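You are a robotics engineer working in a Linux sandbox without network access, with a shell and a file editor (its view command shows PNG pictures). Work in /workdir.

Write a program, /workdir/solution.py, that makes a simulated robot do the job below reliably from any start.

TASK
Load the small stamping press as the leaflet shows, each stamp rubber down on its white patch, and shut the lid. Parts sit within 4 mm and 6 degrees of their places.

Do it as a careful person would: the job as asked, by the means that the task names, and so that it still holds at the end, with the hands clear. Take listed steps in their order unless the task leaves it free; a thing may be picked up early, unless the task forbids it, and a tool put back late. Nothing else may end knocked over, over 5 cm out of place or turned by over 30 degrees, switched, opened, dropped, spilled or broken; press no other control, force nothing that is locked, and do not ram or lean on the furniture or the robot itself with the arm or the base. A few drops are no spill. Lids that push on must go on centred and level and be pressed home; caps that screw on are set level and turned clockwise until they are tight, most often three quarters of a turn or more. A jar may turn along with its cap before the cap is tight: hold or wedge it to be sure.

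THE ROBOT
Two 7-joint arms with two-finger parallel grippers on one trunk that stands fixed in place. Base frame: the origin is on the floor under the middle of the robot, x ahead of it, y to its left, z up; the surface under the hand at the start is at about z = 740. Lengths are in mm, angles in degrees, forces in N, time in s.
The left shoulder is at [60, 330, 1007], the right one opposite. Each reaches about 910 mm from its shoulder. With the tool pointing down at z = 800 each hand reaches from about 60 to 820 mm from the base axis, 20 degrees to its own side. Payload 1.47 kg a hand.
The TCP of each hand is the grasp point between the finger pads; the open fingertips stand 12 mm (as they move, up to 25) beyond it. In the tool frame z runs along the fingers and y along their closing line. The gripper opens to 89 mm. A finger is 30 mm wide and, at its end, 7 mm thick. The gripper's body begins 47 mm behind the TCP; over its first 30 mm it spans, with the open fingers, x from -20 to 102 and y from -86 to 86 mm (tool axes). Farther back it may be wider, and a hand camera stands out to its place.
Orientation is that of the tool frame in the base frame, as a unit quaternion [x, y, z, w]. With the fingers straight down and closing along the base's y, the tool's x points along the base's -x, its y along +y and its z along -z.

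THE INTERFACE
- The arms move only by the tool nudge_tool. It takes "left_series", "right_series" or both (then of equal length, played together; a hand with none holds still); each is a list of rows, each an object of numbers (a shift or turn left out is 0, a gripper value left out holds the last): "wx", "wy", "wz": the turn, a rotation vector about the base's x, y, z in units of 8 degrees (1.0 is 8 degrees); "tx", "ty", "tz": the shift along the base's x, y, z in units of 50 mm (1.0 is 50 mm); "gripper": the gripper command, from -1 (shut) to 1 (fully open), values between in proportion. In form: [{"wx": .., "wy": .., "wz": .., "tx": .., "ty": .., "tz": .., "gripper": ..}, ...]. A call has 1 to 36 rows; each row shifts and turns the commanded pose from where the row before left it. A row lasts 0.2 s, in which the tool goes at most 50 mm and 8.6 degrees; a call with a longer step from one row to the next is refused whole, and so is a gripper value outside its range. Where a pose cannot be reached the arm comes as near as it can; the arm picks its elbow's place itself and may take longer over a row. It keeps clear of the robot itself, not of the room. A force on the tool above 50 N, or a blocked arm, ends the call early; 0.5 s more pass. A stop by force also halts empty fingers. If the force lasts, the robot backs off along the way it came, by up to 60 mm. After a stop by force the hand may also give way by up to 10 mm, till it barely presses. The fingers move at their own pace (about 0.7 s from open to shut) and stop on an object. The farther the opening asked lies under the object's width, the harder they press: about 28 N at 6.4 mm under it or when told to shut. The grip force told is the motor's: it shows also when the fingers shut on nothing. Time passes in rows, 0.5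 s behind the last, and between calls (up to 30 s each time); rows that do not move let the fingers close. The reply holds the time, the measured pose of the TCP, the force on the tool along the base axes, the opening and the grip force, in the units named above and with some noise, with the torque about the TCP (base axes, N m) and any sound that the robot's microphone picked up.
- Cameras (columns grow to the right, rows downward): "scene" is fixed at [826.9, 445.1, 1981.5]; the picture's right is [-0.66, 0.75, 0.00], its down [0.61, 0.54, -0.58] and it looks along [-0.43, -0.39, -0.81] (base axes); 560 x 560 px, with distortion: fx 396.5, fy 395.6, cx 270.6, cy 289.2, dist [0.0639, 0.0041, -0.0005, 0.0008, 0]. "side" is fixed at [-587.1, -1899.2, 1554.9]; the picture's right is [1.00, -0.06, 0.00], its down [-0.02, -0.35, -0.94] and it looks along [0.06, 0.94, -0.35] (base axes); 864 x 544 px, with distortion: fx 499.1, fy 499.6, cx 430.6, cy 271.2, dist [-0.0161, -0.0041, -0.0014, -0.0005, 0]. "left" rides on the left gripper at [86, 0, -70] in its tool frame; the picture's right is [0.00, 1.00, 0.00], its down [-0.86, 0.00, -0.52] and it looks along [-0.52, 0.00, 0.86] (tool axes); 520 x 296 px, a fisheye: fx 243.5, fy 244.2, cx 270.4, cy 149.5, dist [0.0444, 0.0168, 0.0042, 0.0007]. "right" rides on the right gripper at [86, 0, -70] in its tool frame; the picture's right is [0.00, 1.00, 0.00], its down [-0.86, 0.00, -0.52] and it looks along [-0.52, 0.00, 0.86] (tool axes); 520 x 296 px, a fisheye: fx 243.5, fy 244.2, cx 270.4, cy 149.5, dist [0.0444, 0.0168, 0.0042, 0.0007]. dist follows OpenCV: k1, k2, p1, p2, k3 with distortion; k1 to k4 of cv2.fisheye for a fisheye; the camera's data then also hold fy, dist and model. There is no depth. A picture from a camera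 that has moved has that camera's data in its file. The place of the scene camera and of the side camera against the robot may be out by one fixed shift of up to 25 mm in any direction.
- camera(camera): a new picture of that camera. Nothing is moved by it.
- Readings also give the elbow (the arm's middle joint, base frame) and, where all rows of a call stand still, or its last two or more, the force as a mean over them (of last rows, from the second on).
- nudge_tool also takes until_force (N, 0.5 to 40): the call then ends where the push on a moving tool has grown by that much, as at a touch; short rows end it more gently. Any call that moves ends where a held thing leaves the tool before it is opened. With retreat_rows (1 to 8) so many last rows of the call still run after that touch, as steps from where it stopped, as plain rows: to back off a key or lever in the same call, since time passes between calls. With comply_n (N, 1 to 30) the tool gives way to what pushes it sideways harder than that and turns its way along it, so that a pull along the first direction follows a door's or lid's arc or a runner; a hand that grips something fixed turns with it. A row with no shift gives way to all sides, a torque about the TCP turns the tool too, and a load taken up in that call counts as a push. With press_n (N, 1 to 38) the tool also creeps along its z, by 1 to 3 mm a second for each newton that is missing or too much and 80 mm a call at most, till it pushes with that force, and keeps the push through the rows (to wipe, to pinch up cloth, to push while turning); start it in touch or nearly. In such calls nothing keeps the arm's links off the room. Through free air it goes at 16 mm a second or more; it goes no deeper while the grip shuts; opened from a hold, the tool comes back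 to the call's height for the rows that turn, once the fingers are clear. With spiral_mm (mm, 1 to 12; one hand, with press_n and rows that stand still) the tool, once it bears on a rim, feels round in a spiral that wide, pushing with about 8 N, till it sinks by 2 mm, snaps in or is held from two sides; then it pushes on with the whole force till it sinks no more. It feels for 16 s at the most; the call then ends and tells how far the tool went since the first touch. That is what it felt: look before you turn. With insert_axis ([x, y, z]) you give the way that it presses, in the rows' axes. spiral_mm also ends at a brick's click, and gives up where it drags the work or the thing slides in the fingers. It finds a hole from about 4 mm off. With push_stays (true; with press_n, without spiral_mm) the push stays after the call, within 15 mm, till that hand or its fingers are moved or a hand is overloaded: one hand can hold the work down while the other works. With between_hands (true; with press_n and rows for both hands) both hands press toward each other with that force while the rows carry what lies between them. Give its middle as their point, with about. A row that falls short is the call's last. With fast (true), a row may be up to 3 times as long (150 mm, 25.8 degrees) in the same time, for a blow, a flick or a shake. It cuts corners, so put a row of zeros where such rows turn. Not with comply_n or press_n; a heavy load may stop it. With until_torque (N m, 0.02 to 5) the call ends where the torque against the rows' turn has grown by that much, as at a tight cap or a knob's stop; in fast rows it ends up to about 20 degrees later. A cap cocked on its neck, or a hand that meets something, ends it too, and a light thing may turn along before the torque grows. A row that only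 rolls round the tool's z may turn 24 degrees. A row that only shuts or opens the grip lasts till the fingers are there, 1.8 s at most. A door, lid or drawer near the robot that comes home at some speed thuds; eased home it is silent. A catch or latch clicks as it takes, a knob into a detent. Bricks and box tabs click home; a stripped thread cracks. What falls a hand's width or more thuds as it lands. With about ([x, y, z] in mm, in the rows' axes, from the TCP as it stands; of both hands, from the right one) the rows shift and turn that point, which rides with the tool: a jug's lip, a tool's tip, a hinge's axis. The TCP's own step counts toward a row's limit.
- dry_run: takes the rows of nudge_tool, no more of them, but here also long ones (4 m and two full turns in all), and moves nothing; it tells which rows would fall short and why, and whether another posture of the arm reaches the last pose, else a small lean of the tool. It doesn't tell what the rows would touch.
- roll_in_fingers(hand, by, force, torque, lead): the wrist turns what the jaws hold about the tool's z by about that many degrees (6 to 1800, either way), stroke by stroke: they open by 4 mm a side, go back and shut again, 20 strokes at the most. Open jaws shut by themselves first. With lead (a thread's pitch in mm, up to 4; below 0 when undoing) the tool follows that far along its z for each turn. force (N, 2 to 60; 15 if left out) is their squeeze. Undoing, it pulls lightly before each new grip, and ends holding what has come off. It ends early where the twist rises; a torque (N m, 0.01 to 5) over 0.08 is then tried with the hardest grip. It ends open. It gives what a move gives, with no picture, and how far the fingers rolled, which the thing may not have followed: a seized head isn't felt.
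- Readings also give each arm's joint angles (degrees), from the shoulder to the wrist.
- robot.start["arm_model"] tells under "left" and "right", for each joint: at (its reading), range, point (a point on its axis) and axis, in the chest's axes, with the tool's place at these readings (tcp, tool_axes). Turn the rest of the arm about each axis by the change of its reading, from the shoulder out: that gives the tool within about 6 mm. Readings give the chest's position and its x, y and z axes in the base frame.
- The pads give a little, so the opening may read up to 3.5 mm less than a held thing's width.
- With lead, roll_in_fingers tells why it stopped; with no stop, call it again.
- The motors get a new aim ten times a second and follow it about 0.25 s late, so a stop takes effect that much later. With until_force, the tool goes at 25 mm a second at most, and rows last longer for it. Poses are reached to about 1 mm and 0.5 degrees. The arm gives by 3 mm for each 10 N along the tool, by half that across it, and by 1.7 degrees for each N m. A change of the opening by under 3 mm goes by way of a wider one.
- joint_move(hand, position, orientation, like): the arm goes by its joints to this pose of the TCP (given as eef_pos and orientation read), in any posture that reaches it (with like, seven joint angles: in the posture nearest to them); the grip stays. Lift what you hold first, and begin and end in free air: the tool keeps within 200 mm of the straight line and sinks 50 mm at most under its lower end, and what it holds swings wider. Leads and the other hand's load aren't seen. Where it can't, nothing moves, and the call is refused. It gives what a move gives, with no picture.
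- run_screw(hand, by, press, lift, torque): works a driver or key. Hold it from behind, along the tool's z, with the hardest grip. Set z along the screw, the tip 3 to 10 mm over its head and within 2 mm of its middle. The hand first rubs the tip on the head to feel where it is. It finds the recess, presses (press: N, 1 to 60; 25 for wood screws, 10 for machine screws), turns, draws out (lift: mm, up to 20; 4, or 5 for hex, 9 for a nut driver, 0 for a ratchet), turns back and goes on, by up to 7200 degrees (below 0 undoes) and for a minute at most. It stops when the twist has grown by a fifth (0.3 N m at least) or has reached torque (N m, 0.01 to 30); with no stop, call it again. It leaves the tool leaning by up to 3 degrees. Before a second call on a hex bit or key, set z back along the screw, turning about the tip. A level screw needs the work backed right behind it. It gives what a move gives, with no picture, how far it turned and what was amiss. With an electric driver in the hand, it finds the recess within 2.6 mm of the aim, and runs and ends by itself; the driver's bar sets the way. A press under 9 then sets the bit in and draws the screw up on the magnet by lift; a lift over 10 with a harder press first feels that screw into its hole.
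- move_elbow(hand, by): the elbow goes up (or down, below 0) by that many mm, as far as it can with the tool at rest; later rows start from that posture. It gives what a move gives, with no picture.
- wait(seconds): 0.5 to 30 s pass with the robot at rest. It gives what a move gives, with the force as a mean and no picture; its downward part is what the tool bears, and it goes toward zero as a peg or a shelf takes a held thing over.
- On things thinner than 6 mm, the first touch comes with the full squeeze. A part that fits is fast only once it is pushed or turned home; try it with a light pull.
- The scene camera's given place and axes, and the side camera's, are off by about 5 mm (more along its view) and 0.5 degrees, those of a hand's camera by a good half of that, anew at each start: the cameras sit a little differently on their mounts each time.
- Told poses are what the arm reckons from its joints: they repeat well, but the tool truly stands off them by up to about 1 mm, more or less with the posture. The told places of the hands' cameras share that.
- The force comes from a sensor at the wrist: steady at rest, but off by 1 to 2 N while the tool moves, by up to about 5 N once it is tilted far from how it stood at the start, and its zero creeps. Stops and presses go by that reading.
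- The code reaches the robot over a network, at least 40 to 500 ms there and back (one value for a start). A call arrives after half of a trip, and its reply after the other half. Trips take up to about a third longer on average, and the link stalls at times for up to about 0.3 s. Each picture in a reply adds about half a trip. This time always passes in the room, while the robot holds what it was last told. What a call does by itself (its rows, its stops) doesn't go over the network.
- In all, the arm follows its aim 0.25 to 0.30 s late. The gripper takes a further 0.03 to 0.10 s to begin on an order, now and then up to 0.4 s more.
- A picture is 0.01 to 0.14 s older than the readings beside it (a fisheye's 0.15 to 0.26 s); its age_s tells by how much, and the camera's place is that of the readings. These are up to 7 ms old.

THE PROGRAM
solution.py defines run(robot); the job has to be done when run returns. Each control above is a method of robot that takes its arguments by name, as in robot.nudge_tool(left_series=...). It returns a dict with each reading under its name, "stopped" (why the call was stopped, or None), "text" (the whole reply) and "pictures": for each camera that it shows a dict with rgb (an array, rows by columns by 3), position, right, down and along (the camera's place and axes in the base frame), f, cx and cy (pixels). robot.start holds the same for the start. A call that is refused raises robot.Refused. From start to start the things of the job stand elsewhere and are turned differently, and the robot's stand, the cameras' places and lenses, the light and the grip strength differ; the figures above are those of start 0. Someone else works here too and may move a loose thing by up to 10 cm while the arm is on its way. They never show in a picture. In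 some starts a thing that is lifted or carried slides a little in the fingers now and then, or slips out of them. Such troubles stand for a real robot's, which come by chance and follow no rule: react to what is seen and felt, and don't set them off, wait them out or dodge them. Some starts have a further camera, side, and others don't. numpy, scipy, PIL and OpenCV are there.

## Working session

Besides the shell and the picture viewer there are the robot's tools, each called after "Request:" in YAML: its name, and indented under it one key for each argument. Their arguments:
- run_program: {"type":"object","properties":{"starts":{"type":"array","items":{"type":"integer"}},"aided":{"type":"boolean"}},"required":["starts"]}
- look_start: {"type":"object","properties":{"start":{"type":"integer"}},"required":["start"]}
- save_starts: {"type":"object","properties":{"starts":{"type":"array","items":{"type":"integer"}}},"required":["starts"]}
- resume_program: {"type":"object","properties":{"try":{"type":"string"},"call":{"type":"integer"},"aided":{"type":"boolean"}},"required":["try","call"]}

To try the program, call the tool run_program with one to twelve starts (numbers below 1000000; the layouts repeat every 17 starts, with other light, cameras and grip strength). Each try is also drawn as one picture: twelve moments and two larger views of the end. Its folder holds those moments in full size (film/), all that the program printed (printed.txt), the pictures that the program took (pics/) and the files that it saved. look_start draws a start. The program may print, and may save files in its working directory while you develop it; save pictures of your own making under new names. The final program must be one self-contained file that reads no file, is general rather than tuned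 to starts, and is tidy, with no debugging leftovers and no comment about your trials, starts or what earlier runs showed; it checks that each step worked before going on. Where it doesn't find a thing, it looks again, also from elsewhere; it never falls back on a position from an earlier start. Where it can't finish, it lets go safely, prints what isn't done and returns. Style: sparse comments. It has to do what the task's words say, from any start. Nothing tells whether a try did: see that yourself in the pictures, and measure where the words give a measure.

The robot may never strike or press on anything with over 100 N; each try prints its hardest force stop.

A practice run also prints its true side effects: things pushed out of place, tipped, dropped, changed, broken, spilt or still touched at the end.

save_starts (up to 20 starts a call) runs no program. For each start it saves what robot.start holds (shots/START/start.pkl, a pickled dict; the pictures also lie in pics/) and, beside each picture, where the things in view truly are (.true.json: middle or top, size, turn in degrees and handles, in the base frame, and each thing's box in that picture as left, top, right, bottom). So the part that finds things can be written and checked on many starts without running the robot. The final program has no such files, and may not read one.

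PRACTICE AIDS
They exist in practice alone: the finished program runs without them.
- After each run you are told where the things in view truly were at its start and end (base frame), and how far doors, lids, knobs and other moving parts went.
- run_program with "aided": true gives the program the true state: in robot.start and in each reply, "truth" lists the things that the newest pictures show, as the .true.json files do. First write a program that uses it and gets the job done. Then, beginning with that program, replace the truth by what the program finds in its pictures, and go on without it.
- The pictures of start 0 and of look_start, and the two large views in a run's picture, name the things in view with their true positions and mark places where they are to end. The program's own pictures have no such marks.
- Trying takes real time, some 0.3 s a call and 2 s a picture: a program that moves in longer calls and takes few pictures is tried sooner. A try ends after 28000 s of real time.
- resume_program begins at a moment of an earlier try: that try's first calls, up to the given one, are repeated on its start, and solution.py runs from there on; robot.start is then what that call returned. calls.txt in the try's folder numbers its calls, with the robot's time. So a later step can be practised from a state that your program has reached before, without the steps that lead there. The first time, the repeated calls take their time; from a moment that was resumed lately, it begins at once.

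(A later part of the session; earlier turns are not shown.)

Request:
run_program:
  starts: [278,281,284,286,290,291,292,293,294,295,296,297]
  aided: true

```text
start 278: the program ran to its end; ended at 909 s after 551 calls; force stops 0; side effects: none; picture: runs/081_start278/film.png
truly, at the start (base frame, mm): small stamping press middle [550.0, -2.0, 749.0], turned 92.0 degrees; daisy rubber stamp middle [745.0, 412.0, 752.0], turned 90.0 degrees; butterfly rubber stamp middle [745.0, 348.0, 752.0], turned 90.0 degrees; star rubber stamp middle [746.0, 284.0, 752.0], turned 90.0 degrees; leaf rubber stamp middle [678.0, 420.0, 752.0], turned 90.0 degrees; heart rubber stamp middle [677.0, 372.0, 752.0], turned 90.0 degrees; greeting rubber stamp middle [678.0, 298.0, 752.0], turned 90.0 degrees; teal magnet middle [619.0, 321.0, 752.0], turned -139.0 degrees; teal magnet middle [681.0, 517.0, 744.0], turned -50.0 degrees; teal magnet middle [581.0, 487.0, 744.0], turned 111.0 degrees; teal magnet middle [699.0, 100.0, 744.0], turned 105.0 degrees; lilac card panel middle [611.0, -245.0, 803.0], turned -67.0 degrees; magnetic grid sheet middle [627.0, -282.0, 820.0], turned -67.0 degrees; thick foam pad middle [642.0, -319.0, 820.0], turned 113.0 degrees; small press lid middle [544.0, 188.0, 760.0], turned to 178.0 degrees (shut 0.0, open 178.0); sheet holder middle [627.0, -282.0, 756.0], turned -67.0 degrees
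truly, at the end (base frame, mm): small stamping press middle [550.0, -2.0, 749.0], turned 92.0 degrees; daisy rubber stamp middle [527.0, -46.0, 754.0], turned -88.0 degrees; butterfly rubber stamp middle [513.0, 4.0, 754.0], turned -103.0 degrees; star rubber stamp middle [563.0, 9.0, 754.0], turned -88.0 degrees; leaf rubber stamp middle [586.0, -57.0, 754.0], turned -68.0 degrees; heart rubber stamp middle [585.0, -23.0, 754.0], turned -88.0 degrees; greeting rubber stamp middle [626.0, -19.0, 754.0], turned -88.0 degrees; teal magnet middle [522.0, 40.0, 753.0], turned -178.0 degrees; teal magnet middle [612.0, 43.0, 753.0], turned 2.0 degrees; teal magnet middle [479.0, 2.0, 753.0], turned 92.0 degrees; teal magnet middle [481.0, -53.0, 753.0], turned 92.0 degrees; lilac card panel middle [568.0, -23.0, 750.0], turned 92.0 degrees; magnetic grid sheet middle [550.0, -6.0, 749.0], turned 92.0 degrees; thick foam pad middle [550.0, -6.0, 746.0], turned 92.0 degrees; small press lid middle [550.0, -7.0, 761.0], turned to -0.2 degrees (shut 0.0, open 178.0); sheet holder middle [626.0, -282.0, 756.0], turned -67.0 degrees
truly, parts that move: small press lid turns from 0 (shut) to 178 (open) degrees: 178 at the start, -0.2 to 178 on the way, -0.2 at the end
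The press is loaded and shut.
fo0.5 gr0.5 li0.6 te2.1 te2.4 te1.3 te1.8 st1.0 bu1.0 da0.3 gr0.9 le0.9 he0.5 lid[-0.2]

start 281: the program ran to its end; ended at 1143 s after 601 calls; force stops 0; side effects: none; picture: runs/081_start281/film.png
truly, at the start (base frame, mm): small stamping press middle [555.0, 65.0, 749.0], turned -73.0 degrees; daisy rubber stamp middle [745.0, 412.0, 752.0], turned 90.0 degrees; butterfly rubber stamp middle [745.0, 348.0, 752.0], turned 90.0 degrees; star rubber stamp middle [747.0, 284.0, 752.0], turned 90.0 degrees; leaf rubber stamp middle [678.0, 420.0, 752.0], turned 90.0 degrees; heart rubber stamp middle [678.0, 372.0, 752.0], turned 90.0 degrees; greeting rubber stamp middle [678.0, 298.0, 752.0], turned 90.0 degrees; teal magnet middle [444.0, 241.0, 744.0], turned -154.0 degrees; teal magnet middle [684.0, 503.0, 744.0], turned 54.0 degrees; teal magnet middle [831.0, 427.0, 744.0], turned 143.0 degrees; teal magnet middle [530.0, 455.0, 750.0], turned 128.0 degrees; lilac card panel middle [638.0, -250.0, 803.0], turned -89.0 degrees; magnetic grid sheet middle [639.0, -290.0, 820.0], turned 91.0 degrees; thick foam pad middle [640.0, -330.0, 820.0], turned 92.0 degrees; small press lid middle [611.0, -116.0, 760.0], turned to 178.0 degrees (shut 0.0, open 178.0)
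truly, at the end (base frame, mm): small stamping press middle [555.0, 65.0, 749.0], turned -73.0 degrees; daisy rubber stamp middle [567.0, 115.0, 754.0], turned 107.0 degrees; butterfly rubber stamp middle [592.0, 68.0, 754.0], turned 92.0 degrees; star rubber stamp middle [546.0, 53.0, 754.0], turned 108.0 degrees; leaf rubber stamp middle [507.0, 110.0, 754.0], turned 128.0 degrees; heart rubber stamp middle [516.0, 77.0, 754.0], turned 107.0 degrees; greeting rubber stamp middle [478.0, 60.0, 754.0], turned 107.0 degrees; teal magnet middle [508.0, 6.0, 753.0], turned -163.0 degrees; teal magnet middle [625.0, 80.0, 753.0], turned 107.0 degrees; teal magnet middle [608.0, 132.0, 753.0], turned 107.0 degrees; teal magnet middle [594.0, 33.0, 753.0], turned -163.0 degrees; lilac card panel middle [532.0, 81.0, 750.0], turned -73.0 degrees; magnetic grid sheet middle [554.0, 69.0, 749.0], turned -73.0 degrees; thick foam pad middle [554.0, 68.0, 746.0], turned -73.0 degrees; small press lid middle [553.0, 70.0, 761.0], turned to -0.2 degrees (shut 0.0, open 178.0); stamp board middle [660.0, 350.0, 744.0], turned -90.0 degrees
truly, parts that move: small press lid turns from 0 (shut) to 178 (open) degrees: 178 at the start, -0.2 to 178 on the way, -0.2 at the end
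The press is loaded and shut.
fo0.4 gr0.7 li0.8 te1.7 te2.8 te1.2 te1.7 st1.2 bu1.1 da1.9 gr2.1 le1.1 he0.7 lid[-0.2]

start 284: the program ran to its end; ended at 923 s after 604 calls; force stops 0; side effects: none; picture: runs/081_start284/film.png
truly, at the start (base frame, mm): small stamping press middle [604.0, -25.0, 749.0], turned 148.0 degrees; daisy rubber stamp middle [745.0, 362.0, 752.0], turned 90.0 degrees; butterfly rubber stamp middle [745.0, 298.0, 752.0], turned 90.0 degrees; star rubber stamp middle [746.0, 234.0, 752.0], turned 90.0 degrees; leaf rubber stamp middle [678.0, 370.0, 752.0], turned 90.0 degrees; heart rubber stamp middle [677.0, 322.0, 752.0], turned 90.0 degrees; greeting rubber stamp middle [678.0, 248.0, 752.0], turned 90.0 degrees; teal magnet middle [685.0, 167.0, 744.0], turned -113.0 degrees; teal magnet middle [825.0, 398.0, 744.0], turned 10.0 degrees; teal magnet middle [524.0, 368.0, 749.0], turned -140.0 degrees; teal magnet middle [395.0, 282.0, 744.0], turned -170.0 degrees; lilac card panel middle [666.0, -291.0, 803.0], turned -81.0 degrees; magnetic grid sheet middle [672.0, -330.0, 820.0], turned -81.0 degrees; thick foam pad middle [679.0, -370.0, 820.0], turned 99.0 degrees; small press lid middle [443.0, 76.0, 760.0], turned to 178.0 degrees (shut 0.0, open 178.0); sheet holder middle [672.0, -330.0, 756.0], turned -81.0 degrees
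truly, at the end (base frame, mm): small stamping press middle [603.0, -25.0, 749.0], turned 148.0 degrees; daisy rubber stamp middle [628.0, -68.0, 754.0], turned -31.0 degrees; butterfly rubber stamp middle [577.0, -52.0, 754.0], turned -47.0 degrees; star rubber stamp middle [602.0, -10.0, 754.0], turned -30.0 degrees; leaf rubber stamp middle [669.0, -25.0, 754.0], turned -11.0 degrees; heart rubber stamp middle [640.0, -8.0, 754.0], turned -31.0 degrees; greeting rubber stamp middle [659.0, 30.0, 754.0], turned -32.0 degrees; teal magnet middle [560.0, -82.0, 753.0], turned -31.0 degrees; teal magnet middle [600.0, 50.0, 753.0], turned 59.0 degrees; teal magnet middle [606.0, -109.0, 753.0], turned 148.0 degrees; teal magnet middle [553.0, -26.0, 753.0], turned -121.0 degrees; lilac card panel middle [631.0, -21.0, 750.0], turned 148.0 degrees; magnetic grid sheet middle [607.0, -27.0, 749.0], turned 148.0 degrees; thick foam pad middle [605.0, -27.0, 746.0], turned 148.0 degrees; small press lid middle [607.0, -28.0, 761.0], turned to -0.2 degrees (shut 0.0, open 178.0); press leaflet middle [908.0, -41.0, 873.0], turned -88.0 degrees
truly, parts that move: small press lid turns from 0 (shut) to 178 (open) degrees: 178 at the start, -0.2 to 178 on the way, -0.2 at the end
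The press is loaded and shut.
fo1.0 gr1.0 li0.3 te1.4 te2.2 te0.7 te0.8 st1.2 bu0.8 da1.0 gr0.5 le0.8 he0.6 lid[-0.2] 397miss

start 286: the program ran to its end; ended at 1570 s after 822 calls; force stops 0; side effects: none; picture: runs/081_start286/film.png
truly, at the start (base frame, mm): small stamping press middle [517.0, -57.0, 749.0], turned 106.0 degrees; daisy rubber stamp middle [695.0, 362.0, 752.0], turned 90.0 degrees; butterfly rubber stamp middle [695.0, 298.0, 752.0], turned 90.0 degrees; star rubber stamp middle [696.0, 234.0, 752.0], turned 90.0 degrees; leaf rubber stamp middle [628.0, 370.0, 752.0], turned 90.0 degrees; heart rubber stamp middle [627.0, 322.0, 752.0], turned 90.0 degrees; greeting rubber stamp middle [628.0, 248.0, 752.0], turned 90.0 degrees; teal magnet middle [432.0, 222.0, 744.0], turned 162.0 degrees; teal magnet middle [757.0, 316.0, 744.0], turned -126.0 degrees; teal magnet middle [552.0, 287.0, 752.0], turned -168.0 degrees; teal magnet middle [489.0, 284.0, 752.0], turned 50.0 degrees; lilac card panel middle [579.0, -277.0, 803.0], turned -90.0 degrees; magnetic grid sheet middle [578.0, -317.0, 820.0], turned -90.0 degrees; thick foam pad middle [578.0, -357.0, 820.0], turned 90.0 degrees; small press lid middle [464.0, 125.0, 760.0], turned to 178.0 degrees (shut 0.0, open 178.0); stamp board middle [610.0, 300.0, 744.0], turned -90.0 degrees
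truly, at the end (base frame, mm): small stamping press middle [516.0, -56.0, 749.0], turned 107.0 degrees; daisy rubber stamp middle [506.0, -105.0, 754.0], turned -73.0 degrees; butterfly rubber stamp middle [479.0, -60.0, 754.0], turned -88.0 degrees; star rubber stamp middle [527.0, -44.0, 754.0], turned -72.0 degrees; leaf rubber stamp middle [565.0, -101.0, 754.0], turned -52.0 degrees; heart rubber stamp middle [556.0, -68.0, 754.0], turned -71.0 degrees; greeting rubber stamp middle [594.0, -52.0, 754.0], turned -73.0 degrees; teal magnet middle [564.0, 3.0, 753.0], turned -163.0 degrees; teal magnet middle [477.0, -24.0, 753.0], turned -163.0 degrees; teal magnet middle [447.0, -71.0, 753.0], turned 108.0 degrees; teal magnet middle [463.0, -122.0, 753.0], turned 107.0 degrees; lilac card panel middle [540.0, -72.0, 750.0], turned 107.0 degrees; magnetic grid sheet middle [518.0, -60.0, 749.0], turned 107.0 degrees; thick foam pad middle [516.0, -59.0, 746.0], turned 107.0 degrees; small press lid middle [518.0, -61.0, 761.0], turned to -0.2 degrees (shut 0.0, open 178.0); sheet holder middle [578.0, -317.0, 756.0], turned -91.0 degrees
truly, parts that move: small press lid turns from 0 (shut) to 178 (open) degrees: 178 at the start, -0.2 to 178 on the way, -0.2 at the end
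The press is loaded and shut.
fo1.1 gr1.2 li0.9 te1.2 te2.0 te1.0 te0.8 st2.1 bu1.1 da0.7 gr0.7 le0.9 he1.0 lid[-0.2] 550miss 723miss 771miss

start 290: the program ran to its end; ended at 911 s after 572 calls; force stops 0; side effects: none; picture: runs/081_start290/film.png
truly, at the start (base frame, mm): small stamping press middle [651.0, 10.0, 749.0], turned 151.0 degrees; daisy rubber stamp middle [745.0, 362.0, 752.0], turned 90.0 degrees; butterfly rubber stamp middle [745.0, 298.0, 752.0], turned 90.0 degrees; star rubber stamp middle [746.0, 234.0, 752.0], turned 90.0 degrees; leaf rubber stamp middle [678.0, 370.0, 752.0], turned 90.0 degrees; heart rubber stamp middle [677.0, 322.0, 752.0], turned 90.0 degrees; greeting rubber stamp middle [678.0, 248.0, 752.0], turned 90.0 degrees; teal magnet middle [695.0, 438.0, 744.0], turned -176.0 degrees; teal magnet middle [804.0, 289.0, 744.0], turned 93.0 degrees; teal magnet middle [511.0, 318.0, 744.0], turned 170.0 degrees; teal magnet middle [562.0, 440.0, 744.0], turned -29.0 degrees; lilac card panel middle [636.0, -300.0, 803.0], turned -86.0 degrees; magnetic grid sheet middle [639.0, -340.0, 820.0], turned -86.0 degrees; thick foam pad middle [642.0, -380.0, 820.0], turned 94.0 degrees; stamp board middle [660.0, 300.0, 744.0], turned -90.0 degrees; small press lid middle [486.0, 103.0, 760.0], turned to 178.0 degrees (shut 0.0, open 178.0)
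truly, at the end (base frame, mm): small stamping press middle [651.0, 9.0, 749.0], turned 151.0 degrees; daisy rubber stamp middle [677.0, -32.0, 754.0], turned -29.0 degrees; butterfly rubber stamp middle [626.0, -20.0, 754.0], turned -44.0 degrees; star rubber stamp middle [649.0, 26.0, 754.0], turned -29.0 degrees; leaf rubber stamp middle [717.0, 12.0, 754.0], turned -9.0 degrees; heart rubber stamp middle [688.0, 28.0, 754.0], turned -29.0 degrees; greeting rubber stamp middle [704.0, 66.0, 754.0], turned -29.0 degrees; teal magnet middle [610.0, -48.0, 753.0], turned 151.0 degrees; teal magnet middle [645.0, 85.0, 753.0], turned 61.0 degrees; teal magnet middle [601.0, 7.0, 753.0], turned -118.0 degrees; teal magnet middle [660.0, -75.0, 753.0], turned -29.0 degrees; lilac card panel middle [679.0, 15.0, 750.0], turned 151.0 degrees; magnetic grid sheet middle [655.0, 8.0, 749.0], turned 151.0 degrees; thick foam pad middle [654.0, 7.0, 746.0], turned 151.0 degrees; small press lid middle [655.0, 7.0, 761.0], turned to -0.2 degrees (shut 0.0, open 178.0); press leaflet middle [905.0, 15.0, 873.0], turned -90.0 degrees
truly, parts that move: small press lid turns from 0 (shut) to 178 (open) degrees: 178 at the start, -0.2 to 178 on the way, -0.2 at the end
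The press is loaded and shut.
fo0.3 gr1.2 li0.9 te1.2 te1.0 te1.6 te0.9 st1.2 bu0.4 da1.4 gr1.1 le1.0 he0.8 lid[-0.2]

start 291: the program ran to its end; ended at 1248 s after 719 calls; force stops 0; side effects: none; picture: runs/081_start291/film.png
truly, at the start (base frame, mm): small stamping press middle [616.0, -41.0, 749.0], turned 89.0 degrees; daisy rubber stamp middle [695.0, 362.0, 752.0], turned 90.0 degrees; butterfly rubber stamp middle [695.0, 298.0, 752.0], turned 90.0 degrees; star rubber stamp middle [696.0, 234.0, 752.0], turned 90.0 degrees; leaf rubber stamp middle [628.0, 370.0, 752.0], turned 90.0 degrees; heart rubber stamp middle [627.0, 322.0, 752.0], turned 90.0 degrees; greeting rubber stamp middle [628.0, 248.0, 752.0], turned 90.0 degrees; teal magnet middle [712.0, 426.0, 744.0], turned -147.0 degrees; teal magnet middle [764.0, 394.0, 744.0], turned 95.0 degrees; teal magnet middle [779.0, 452.0, 744.0], turned -35.0 degrees; teal magnet middle [459.0, 56.0, 744.0], turned 54.0 degrees; lilac card panel middle [601.0, -278.0, 803.0], turned -108.0 degrees; magnetic grid sheet middle [589.0, -317.0, 820.0], turned -108.0 degrees; thick foam pad middle [577.0, -355.0, 820.0], turned 72.0 degrees; sheet holder middle [589.0, -317.0, 756.0], turned -108.0 degrees
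truly, at the end (base frame, mm): small stamping press middle [616.0, -41.0, 749.0], turned 90.0 degrees; daisy rubber stamp middle [591.0, -85.0, 754.0], turned -90.0 degrees; butterfly rubber stamp middle [579.0, -34.0, 754.0], turned -105.0 degrees; star rubber stamp middle [629.0, -32.0, 754.0], turned -90.0 degrees; leaf rubber stamp middle [650.0, -99.0, 754.0], turned -70.0 degrees; heart rubber stamp middle [650.0, -64.0, 754.0], turned -90.0 degrees; greeting rubber stamp middle [692.0, -62.0, 754.0], turned -91.0 degrees; teal magnet middle [546.0, -89.0, 753.0], turned -90.0 degrees; teal magnet middle [546.0, -33.0, 753.0], turned 90.0 degrees; teal magnet middle [589.0, 1.0, 753.0], turned 0.0 degrees; teal magnet middle [679.0, 0.0, 753.0], turned -1.0 degrees; lilac card panel middle [634.0, -63.0, 750.0], turned 89.0 degrees; magnetic grid sheet middle [616.0, -45.0, 749.0], turned 90.0 degrees; thick foam pad middle [617.0, -45.0, 746.0], turned 90.0 degrees; small press lid middle [616.0, -46.0, 761.0], turned to -0.2 degrees (shut 0.0, open 178.0); press leaflet middle [850.0, 46.0, 873.0], turned -90.0 degrees
truly, parts that move: small press lid turns from 0 (shut) to 178 (open) degrees: 178 at the start, -0.2 to 178 on the way, -0.2 at the end
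The press is loaded and shut.
fo1.1 gr0.5 li0.5 te1.1 te1.1 te0.6 te0.5 st0.9 bu1.0 da1.0 gr1.6 le1.3 he0.7 lid[-0.2] 419miss

start 292: the program ran to its end; ended at 1027 s after 674 calls; force stops 0; side effects: none; picture: runs/081_start292/film.png
truly, at the start (base frame, mm): small stamping press middle [501.0, -25.0, 749.0], turned 129.0 degrees; daisy rubber stamp middle [695.0, 362.0, 752.0], turned 90.0 degrees; butterfly rubber stamp middle [695.0, 298.0, 752.0], turned 90.0 degrees; star rubber stamp middle [696.0, 234.0, 752.0], turned 90.0 degrees; leaf rubber stamp middle [628.0, 370.0, 752.0], turned 90.0 degrees; heart rubber stamp middle [627.0, 322.0, 752.0], turned 90.0 degrees; greeting rubber stamp middle [628.0, 248.0, 752.0], turned 90.0 degrees; teal magnet middle [472.0, 434.0, 744.0], turned 150.0 degrees; teal magnet middle [580.0, 421.0, 744.0], turned -23.0 degrees; teal magnet middle [698.0, 107.0, 744.0], turned -117.0 degrees; teal magnet middle [438.0, 375.0, 744.0], turned -105.0 degrees; lilac card panel middle [581.0, -286.0, 803.0], turned -93.0 degrees; magnetic grid sheet middle [579.0, -326.0, 820.0], turned -93.0 degrees; thick foam pad middle [577.0, -366.0, 820.0], turned 87.0 degrees; sheet holder middle [579.0, -326.0, 756.0], turned -93.0 degrees; small press lid middle [382.0, 122.0, 760.0], turned to 178.0 degrees (shut 0.0, open 178.0)
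truly, at the end (base frame, mm): small stamping press middle [501.0, -25.0, 749.0], turned 129.0 degrees; daisy rubber stamp middle [510.0, -74.0, 754.0], turned -51.0 degrees; butterfly rubber stamp middle [466.0, -42.0, 754.0], turned -65.0 degrees; star rubber stamp middle [504.0, -10.0, 754.0], turned -51.0 degrees; leaf rubber stamp middle [563.0, -47.0, 754.0], turned -31.0 degrees; heart rubber stamp middle [542.0, -21.0, 754.0], turned -50.0 degrees; greeting rubber stamp middle [571.0, 8.0, 754.0], turned -51.0 degrees; teal magnet middle [477.0, -106.0, 753.0], turned 129.0 degrees; teal magnet middle [523.0, 47.0, 753.0], turned 39.0 degrees; teal magnet middle [453.0, -10.0, 753.0], turned -141.0 degrees; teal magnet middle [443.0, -64.0, 753.0], turned -51.0 degrees; lilac card panel middle [528.0, -30.0, 750.0], turned 129.0 degrees; magnetic grid sheet middle [504.0, -28.0, 749.0], turned 129.0 degrees; thick foam pad middle [504.0, -27.0, 746.0], turned 129.0 degrees; small press lid middle [504.0, -29.0, 761.0], turned to -0.2 degrees (shut 0.0, open 178.0); sheet holder middle [579.0, -326.0, 756.0], turned -93.0 degrees
truly, parts that move: small press lid turns from 0 (shut) to 178 (open) degrees: 178 at the start, -0.2 to 178 on the way, -0.2 at the end
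The press is loaded and shut.
fo1.1 gr0.9 li0.8 te1.0 te2.0 te1.2 te1.4 st1.1 bu1.0 da1.1 gr1.8 le1.2 he0.4 lid[-0.2] 565miss

start 293: the program ran to its end; ended at 2026 s after 1344 calls; force stops 0; side effects: none; picture: runs/081_start293/film.png
truly, at the start (base frame, mm): small stamping press middle [579.0, -95.0, 749.0], turned 160.0 degrees; daisy rubber stamp middle [745.0, 262.0, 752.0], turned 90.0 degrees; butterfly rubber stamp middle [745.0, 198.0, 752.0], turned 90.0 degrees; star rubber stamp middle [746.0, 134.0, 752.0], turned 90.0 degrees; leaf rubber stamp middle [678.0, 270.0, 752.0], turned 90.0 degrees; heart rubber stamp middle [677.0, 222.0, 752.0], turned 90.0 degrees; greeting rubber stamp middle [678.0, 148.0, 752.0], turned 90.0 degrees; teal magnet middle [490.0, 216.0, 744.0], turned -36.0 degrees; teal magnet middle [818.0, 175.0, 744.0], turned -98.0 degrees; teal magnet middle [596.0, 347.0, 744.0], turned -79.0 degrees; teal magnet middle [520.0, 339.0, 744.0], turned -15.0 degrees; lilac card panel middle [698.0, -392.0, 803.0], turned -96.0 degrees; magnetic grid sheet middle [693.0, -432.0, 820.0], turned -96.0 degrees; thick foam pad middle [689.0, -472.0, 820.0], turned 84.0 degrees; small press lid middle [400.0, -31.0, 760.0], turned to 178.0 degrees (shut 0.0, open 178.0); stamp board middle [660.0, 200.0, 744.0], turned -90.0 degrees
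truly, at the end (base frame, mm): small stamping press middle [579.0, -94.0, 749.0], turned 160.0 degrees; daisy rubber stamp middle [609.0, -134.0, 754.0], turned -20.0 degrees; butterfly rubber stamp middle [556.0, -128.0, 754.0], turned -36.0 degrees; star rubber stamp middle [573.0, -80.0, 754.0], turned -21.0 degrees; leaf rubber stamp middle [643.0, -84.0, 754.0], turned 0.0 degrees; heart rubber stamp middle [611.0, -72.0, 754.0], turned -21.0 degrees; greeting rubber stamp middle [622.0, -32.0, 754.0], turned -21.0 degrees; teal magnet middle [597.0, -177.0, 753.0], turned -20.0 degrees; teal magnet middle [528.0, -105.0, 753.0], turned -110.0 degrees; teal magnet middle [559.0, -21.0, 753.0], turned -111.0 degrees; teal magnet middle [544.0, -160.0, 753.0], turned -20.0 degrees; lilac card panel middle [605.0, -85.0, 750.0], turned 160.0 degrees; magnetic grid sheet middle [581.0, -96.0, 749.0], turned 160.0 degrees; thick foam pad middle [582.0, -96.0, 746.0], turned 160.0 degrees; small press lid middle [401.0, -30.0, 760.0], turned to 178.0 degrees (shut 0.0, open 178.0); sheet holder middle [693.0, -432.0, 756.0], turned -96.0 degrees
truly, parts that move: small press lid turns from 0 (shut) to 178 (open) degrees: 178 at the start, 178 to 178 on the way, 178 at the end
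Not done: stamps, shutting the lid (a magnet cannot be brought to its place).
fo0.9 gr1.5 li0.7 te3.6 te5.7 te2.8 te2.6 st1.8 bu3.3 da3.2 gr3.3 le2.6 he2.7 lid[178.0] 1551lost 1558miss

start 294: the program ran to its end; ended at 1145 s after 763 calls; force stops 0; side effects: none; picture: runs/081_start294/film.png
truly, at the start (base frame, mm): small stamping press middle [678.0, -73.0, 749.0], turned -90.0 degrees; daisy rubber stamp middle [745.0, 262.0, 752.0], turned 90.0 degrees; butterfly rubber stamp middle [745.0, 198.0, 752.0], turned 90.0 degrees; star rubber stamp middle [746.0, 134.0, 752.0], turned 90.0 degrees; leaf rubber stamp middle [678.0, 270.0, 752.0], turned 90.0 degrees; heart rubber stamp middle [677.0, 222.0, 752.0], turned 90.0 degrees; greeting rubber stamp middle [678.0, 148.0, 752.0], turned 90.0 degrees; teal magnet middle [707.0, 355.0, 744.0], turned -148.0 degrees; teal magnet middle [523.0, 306.0, 744.0], turned -122.0 degrees; teal magnet middle [800.0, 170.0, 746.0], turned -96.0 degrees; teal magnet middle [552.0, 90.0, 751.0], turned 95.0 degrees; lilac card panel middle [639.0, -412.0, 803.0], turned -78.0 degrees; magnetic grid sheet middle [648.0, -451.0, 820.0], turned -78.0 degrees; thick foam pad middle [657.0, -490.0, 820.0], turned 102.0 degrees; small press lid middle [678.0, -262.0, 760.0], turned to 178.0 degrees (shut 0.0, open 178.0); stamp board middle [660.0, 200.0, 744.0], turned -90.0 degrees
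truly, at the end (base frame, mm): small stamping press middle [678.0, -73.0, 749.0], turned -90.0 degrees; daisy rubber stamp middle [702.0, -30.0, 754.0], turned 90.0 degrees; butterfly rubber stamp middle [715.0, -81.0, 754.0], turned 76.0 degrees; star rubber stamp middle [665.0, -82.0, 754.0], turned 90.0 degrees; leaf rubber stamp middle [645.0, -16.0, 754.0], turned 110.0 degrees; heart rubber stamp middle [644.0, -51.0, 754.0], turned 90.0 degrees; greeting rubber stamp middle [602.0, -54.0, 754.0], turned 90.0 degrees; teal magnet middle [748.0, -25.0, 753.0], turned 91.0 degrees; teal magnet middle [748.0, -79.0, 753.0], turned 91.0 degrees; teal magnet middle [615.0, -115.0, 753.0], turned 1.0 degrees; teal magnet middle [703.0, -114.0, 753.0], turned -179.0 degrees; lilac card panel middle [660.0, -51.0, 750.0], turned -90.0 degrees; magnetic grid sheet middle [677.0, -69.0, 749.0], turned -90.0 degrees; thick foam pad middle [677.0, -70.0, 746.0], turned -90.0 degrees; small press lid middle [678.0, -68.0, 761.0], turned to -0.2 degrees (shut 0.0, open 178.0); press leaflet middle [905.0, -85.0, 873.0], turned -90.0 degrees
truly, parts that move: small press lid turns from 0 (shut) to 178 (open) degrees: 178 at the start, -0.2 to 178 on the way, -0.2 at the end; brown carton left bottom flap turns from 90 (shut) to 0 (open) degrees: 0 at the start, 0 to 0 on the way, 0 at the end
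The press is loaded and shut.
fo1.1 gr1.1 li0.6 te1.3 te1.5 te2.3 te0.4 st1.0 bu0.5 da0.5 gr0.5 le1.3 he0.6 lid[-0.2] 475miss

start 295: the program ran to its end; ended at 1057 s after 648 calls; force stops 0; side effects: none; picture: runs/081_start295/film.png
truly, at the start (base frame, mm): small stamping press middle [550.0, -2.0, 749.0], turned 92.0 degrees; daisy rubber stamp middle [745.0, 412.0, 752.0], turned 90.0 degrees; butterfly rubber stamp middle [745.0, 348.0, 752.0], turned 90.0 degrees; star rubber stamp middle [746.0, 284.0, 752.0], turned 90.0 degrees; leaf rubber stamp middle [678.0, 420.0, 752.0], turned 90.0 degrees; heart rubber stamp middle [677.0, 372.0, 752.0], turned 90.0 degrees; greeting rubber stamp middle [678.0, 298.0, 752.0], turned 90.0 degrees; teal magnet middle [619.0, 321.0, 752.0], turned -139.0 degrees; teal magnet middle [681.0, 517.0, 744.0], turned -50.0 degrees; teal magnet middle [581.0, 487.0, 744.0], turned 111.0 degrees; teal magnet middle [699.0, 100.0, 744.0], turned 105.0 degrees; lilac card panel middle [611.0, -245.0, 803.0], turned -67.0 degrees; magnetic grid sheet middle [627.0, -282.0, 820.0], turned -67.0 degrees; thick foam pad middle [642.0, -319.0, 820.0], turned 113.0 degrees; sheet holder middle [627.0, -282.0, 756.0], turned -67.0 degrees; small press lid middle [544.0, 188.0, 760.0], turned to 178.0 degrees (shut 0.0, open 178.0)
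truly, at the end (base frame, mm): small stamping press middle [550.0, -2.0, 749.0], turned 92.0 degrees; daisy rubber stamp middle [526.0, -47.0, 754.0], turned -87.0 degrees; butterfly rubber stamp middle [512.0, 5.0, 754.0], turned -102.0 degrees; star rubber stamp middle [562.0, 9.0, 754.0], turned -88.0 degrees; leaf rubber stamp middle [585.0, -58.0, 754.0], turned -67.0 degrees; heart rubber stamp middle [585.0, -23.0, 754.0], turned -87.0 degrees; greeting rubber stamp middle [626.0, -18.0, 754.0], turned -88.0 degrees; teal magnet middle [480.0, 4.0, 753.0], turned -88.0 degrees; teal magnet middle [611.0, 42.0, 753.0], turned 2.0 degrees; teal magnet middle [521.0, 40.0, 753.0], turned -177.0 degrees; teal magnet middle [482.0, -52.0, 753.0], turned 92.0 degrees; lilac card panel middle [568.0, -23.0, 750.0], turned 92.0 degrees; magnetic grid sheet middle [550.0, -5.0, 749.0], turned 92.0 degrees; thick foam pad middle [549.0, -5.0, 746.0], turned 92.0 degrees; small press lid middle [550.0, -7.0, 761.0], turned to -0.2 degrees (shut 0.0, open 178.0); sheet holder middle [626.0, -282.0, 756.0], turned -67.0 degrees
truly, parts that move: small press lid turns from 0 (shut) to 178 (open) degrees: 178 at the start, -0.2 to 178 on the way, -0.2 at the end
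The press is loaded and shut.
fo1.2 gr0.5 li0.9 te1.2 te1.6 te1.7 te0.4 st0.8 bu0.8 da1.6 gr1.1 le1.5 he0.4 lid[-0.2]

start 296: the program ran to its end; ended at 1038 s after 674 calls; force stops 0; side effects: none; picture: runs/081_start296/film.png
truly, at the start (base frame, mm): small stamping press middle [608.0, -35.0, 749.0], turned 171.0 degrees; daisy rubber stamp middle [695.0, 412.0, 752.0], turned 90.0 degrees; butterfly rubber stamp middle [695.0, 348.0, 752.0], turned 90.0 degrees; star rubber stamp middle [696.0, 284.0, 752.0], turned 90.0 degrees; leaf rubber stamp middle [628.0, 420.0, 752.0], turned 90.0 degrees; heart rubber stamp middle [627.0, 372.0, 752.0], turned 90.0 degrees; greeting rubber stamp middle [628.0, 298.0, 752.0], turned 90.0 degrees; teal magnet middle [525.0, 260.0, 752.0], turned -170.0 degrees; teal magnet middle [384.0, 363.0, 744.0], turned -1.0 degrees; teal magnet middle [450.0, 225.0, 744.0], turned 91.0 degrees; teal magnet middle [452.0, 85.0, 744.0], turned 56.0 degrees; lilac card panel middle [598.0, -253.0, 803.0], turned -77.0 degrees; magnetic grid sheet middle [607.0, -292.0, 820.0], turned -77.0 degrees; thick foam pad middle [615.0, -331.0, 820.0], turned 103.0 degrees; small press lid middle [421.0, -5.0, 760.0], turned to 178.0 degrees (shut 0.0, open 178.0); stamp board middle [610.0, 350.0, 744.0], turned -90.0 degrees
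truly, at the end (base frame, mm): small stamping press middle [608.0, -35.0, 749.0], turned 172.0 degrees; daisy rubber stamp middle [646.0, -65.0, 754.0], turned -9.0 degrees; butterfly rubber stamp middle [595.0, -71.0, 754.0], turned -23.0 degrees; star rubber stamp middle [600.0, -21.0, 754.0], turned -8.0 degrees; leaf rubber stamp middle [669.0, -10.0, 754.0], turned 12.0 degrees; heart rubber stamp middle [636.0, -5.0, 754.0], turned -8.0 degrees; greeting rubber stamp middle [637.0, 37.0, 754.0], turned -8.0 degrees; teal magnet middle [590.0, -103.0, 753.0], turned 172.0 degrees; teal magnet middle [644.0, -111.0, 753.0], turned -8.0 degrees; teal magnet middle [561.0, -57.0, 753.0], turned 82.0 degrees; teal magnet middle [574.0, 34.0, 753.0], turned 82.0 degrees; lilac card panel middle [631.0, -20.0, 750.0], turned 172.0 degrees; magnetic grid sheet middle [611.0, -36.0, 749.0], turned 172.0 degrees; thick foam pad middle [610.0, -36.0, 746.0], turned 172.0 degrees; small press lid middle [612.0, -35.0, 761.0], turned to -0.2 degrees (shut 0.0, open 178.0); press leaflet middle [860.0, 79.0, 873.0], turned -89.0 degrees
truly, parts that move: small press lid turns from 0 (shut) to 178 (open) degrees: 178 at the start, -0.2 to 178 on the way, -0.2 at the end
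The press is loaded and shut.
fo1.6 gr0.7 li0.8 te1.7 te1.2 te2.4 te1.9 st0.3 bu0.4 da1.5 gr1.2 le0.7 he1.3 lid[-0.2]

start 297: the program ran to its end; ended at 1046 s after 613 calls; force stops 0; side effects: none; picture: runs/081_start297/film.png
truly, at the start (base frame, mm): small stamping press middle [524.0, -30.0, 749.0], turned 114.0 degrees; daisy rubber stamp middle [695.0, 362.0, 752.0], turned 90.0 degrees; butterfly rubber stamp middle [695.0, 298.0, 752.0], turned 90.0 degrees; star rubber stamp middle [696.0, 234.0, 752.0], turned 90.0 degrees; leaf rubber stamp middle [628.0, 370.0, 752.0], turned 90.0 degrees; heart rubber stamp middle [627.0, 322.0, 752.0], turned 90.0 degrees; greeting rubber stamp middle [628.0, 248.0, 752.0], turned 90.0 degrees; teal magnet middle [761.0, 440.0, 744.0], turned 138.0 degrees; teal magnet middle [723.0, 46.0, 744.0], turned -56.0 degrees; teal magnet middle [721.0, 110.0, 744.0], turned 83.0 degrees; teal magnet middle [678.0, 143.0, 744.0], turned 109.0 degrees; lilac card panel middle [578.0, -309.0, 803.0], turned -95.0 degrees; magnetic grid sheet middle [574.0, -349.0, 820.0], turned -95.0 degrees; thick foam pad middle [570.0, -389.0, 820.0], turned 85.0 degrees; small press lid middle [446.0, 143.0, 760.0], turned to 178.0 degrees (shut 0.0, open 178.0); sheet holder middle [574.0, -349.0, 756.0], turned -95.0 degrees
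truly, at the end (base frame, mm): small stamping press middle [524.0, -30.0, 749.0], turned 115.0 degrees; daisy rubber stamp middle [519.0, -81.0, 754.0], turned -65.0 degrees; butterfly rubber stamp middle [487.0, -38.0, 754.0], turned -80.0 degrees; star rubber stamp middle [531.0, -17.0, 754.0], turned -65.0 degrees; leaf rubber stamp middle [577.0, -69.0, 754.0], turned -45.0 degrees; heart rubber stamp middle [565.0, -36.0, 754.0], turned -64.0 degrees; greeting rubber stamp middle [601.0, -17.0, 754.0], turned -65.0 degrees; teal magnet middle [481.0, -4.0, 753.0], turned -155.0 degrees; teal magnet middle [563.0, 35.0, 753.0], turned 25.0 degrees; teal magnet middle [458.0, -53.0, 753.0], turned 115.0 degrees; teal magnet middle [480.0, -102.0, 753.0], turned 115.0 degrees; lilac card panel middle [549.0, -42.0, 750.0], turned 115.0 degrees; magnetic grid sheet middle [525.0, -34.0, 749.0], turned 115.0 degrees; thick foam pad middle [526.0, -33.0, 746.0], turned 115.0 degrees; small press lid middle [526.0, -35.0, 761.0], turned to -0.2 degrees (shut 0.0, open 178.0); press leaflet middle [855.0, 15.0, 873.0], turned -90.0 degrees
truly, parts that move: small press lid turns from 0 (shut) to 178 (open) degrees: 178 at the start, -0.2 to 178 on the way, -0.2 at the end
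The press is loaded and shut.
fo0.6 gr0.9 li0.3 te0.8 te1.4 te1.5 te1.8 st1.4 bu0.4 da1.6 gr1.0 le1.8 he0.7 lid[-0.2] 509lost 512miss 558miss
```

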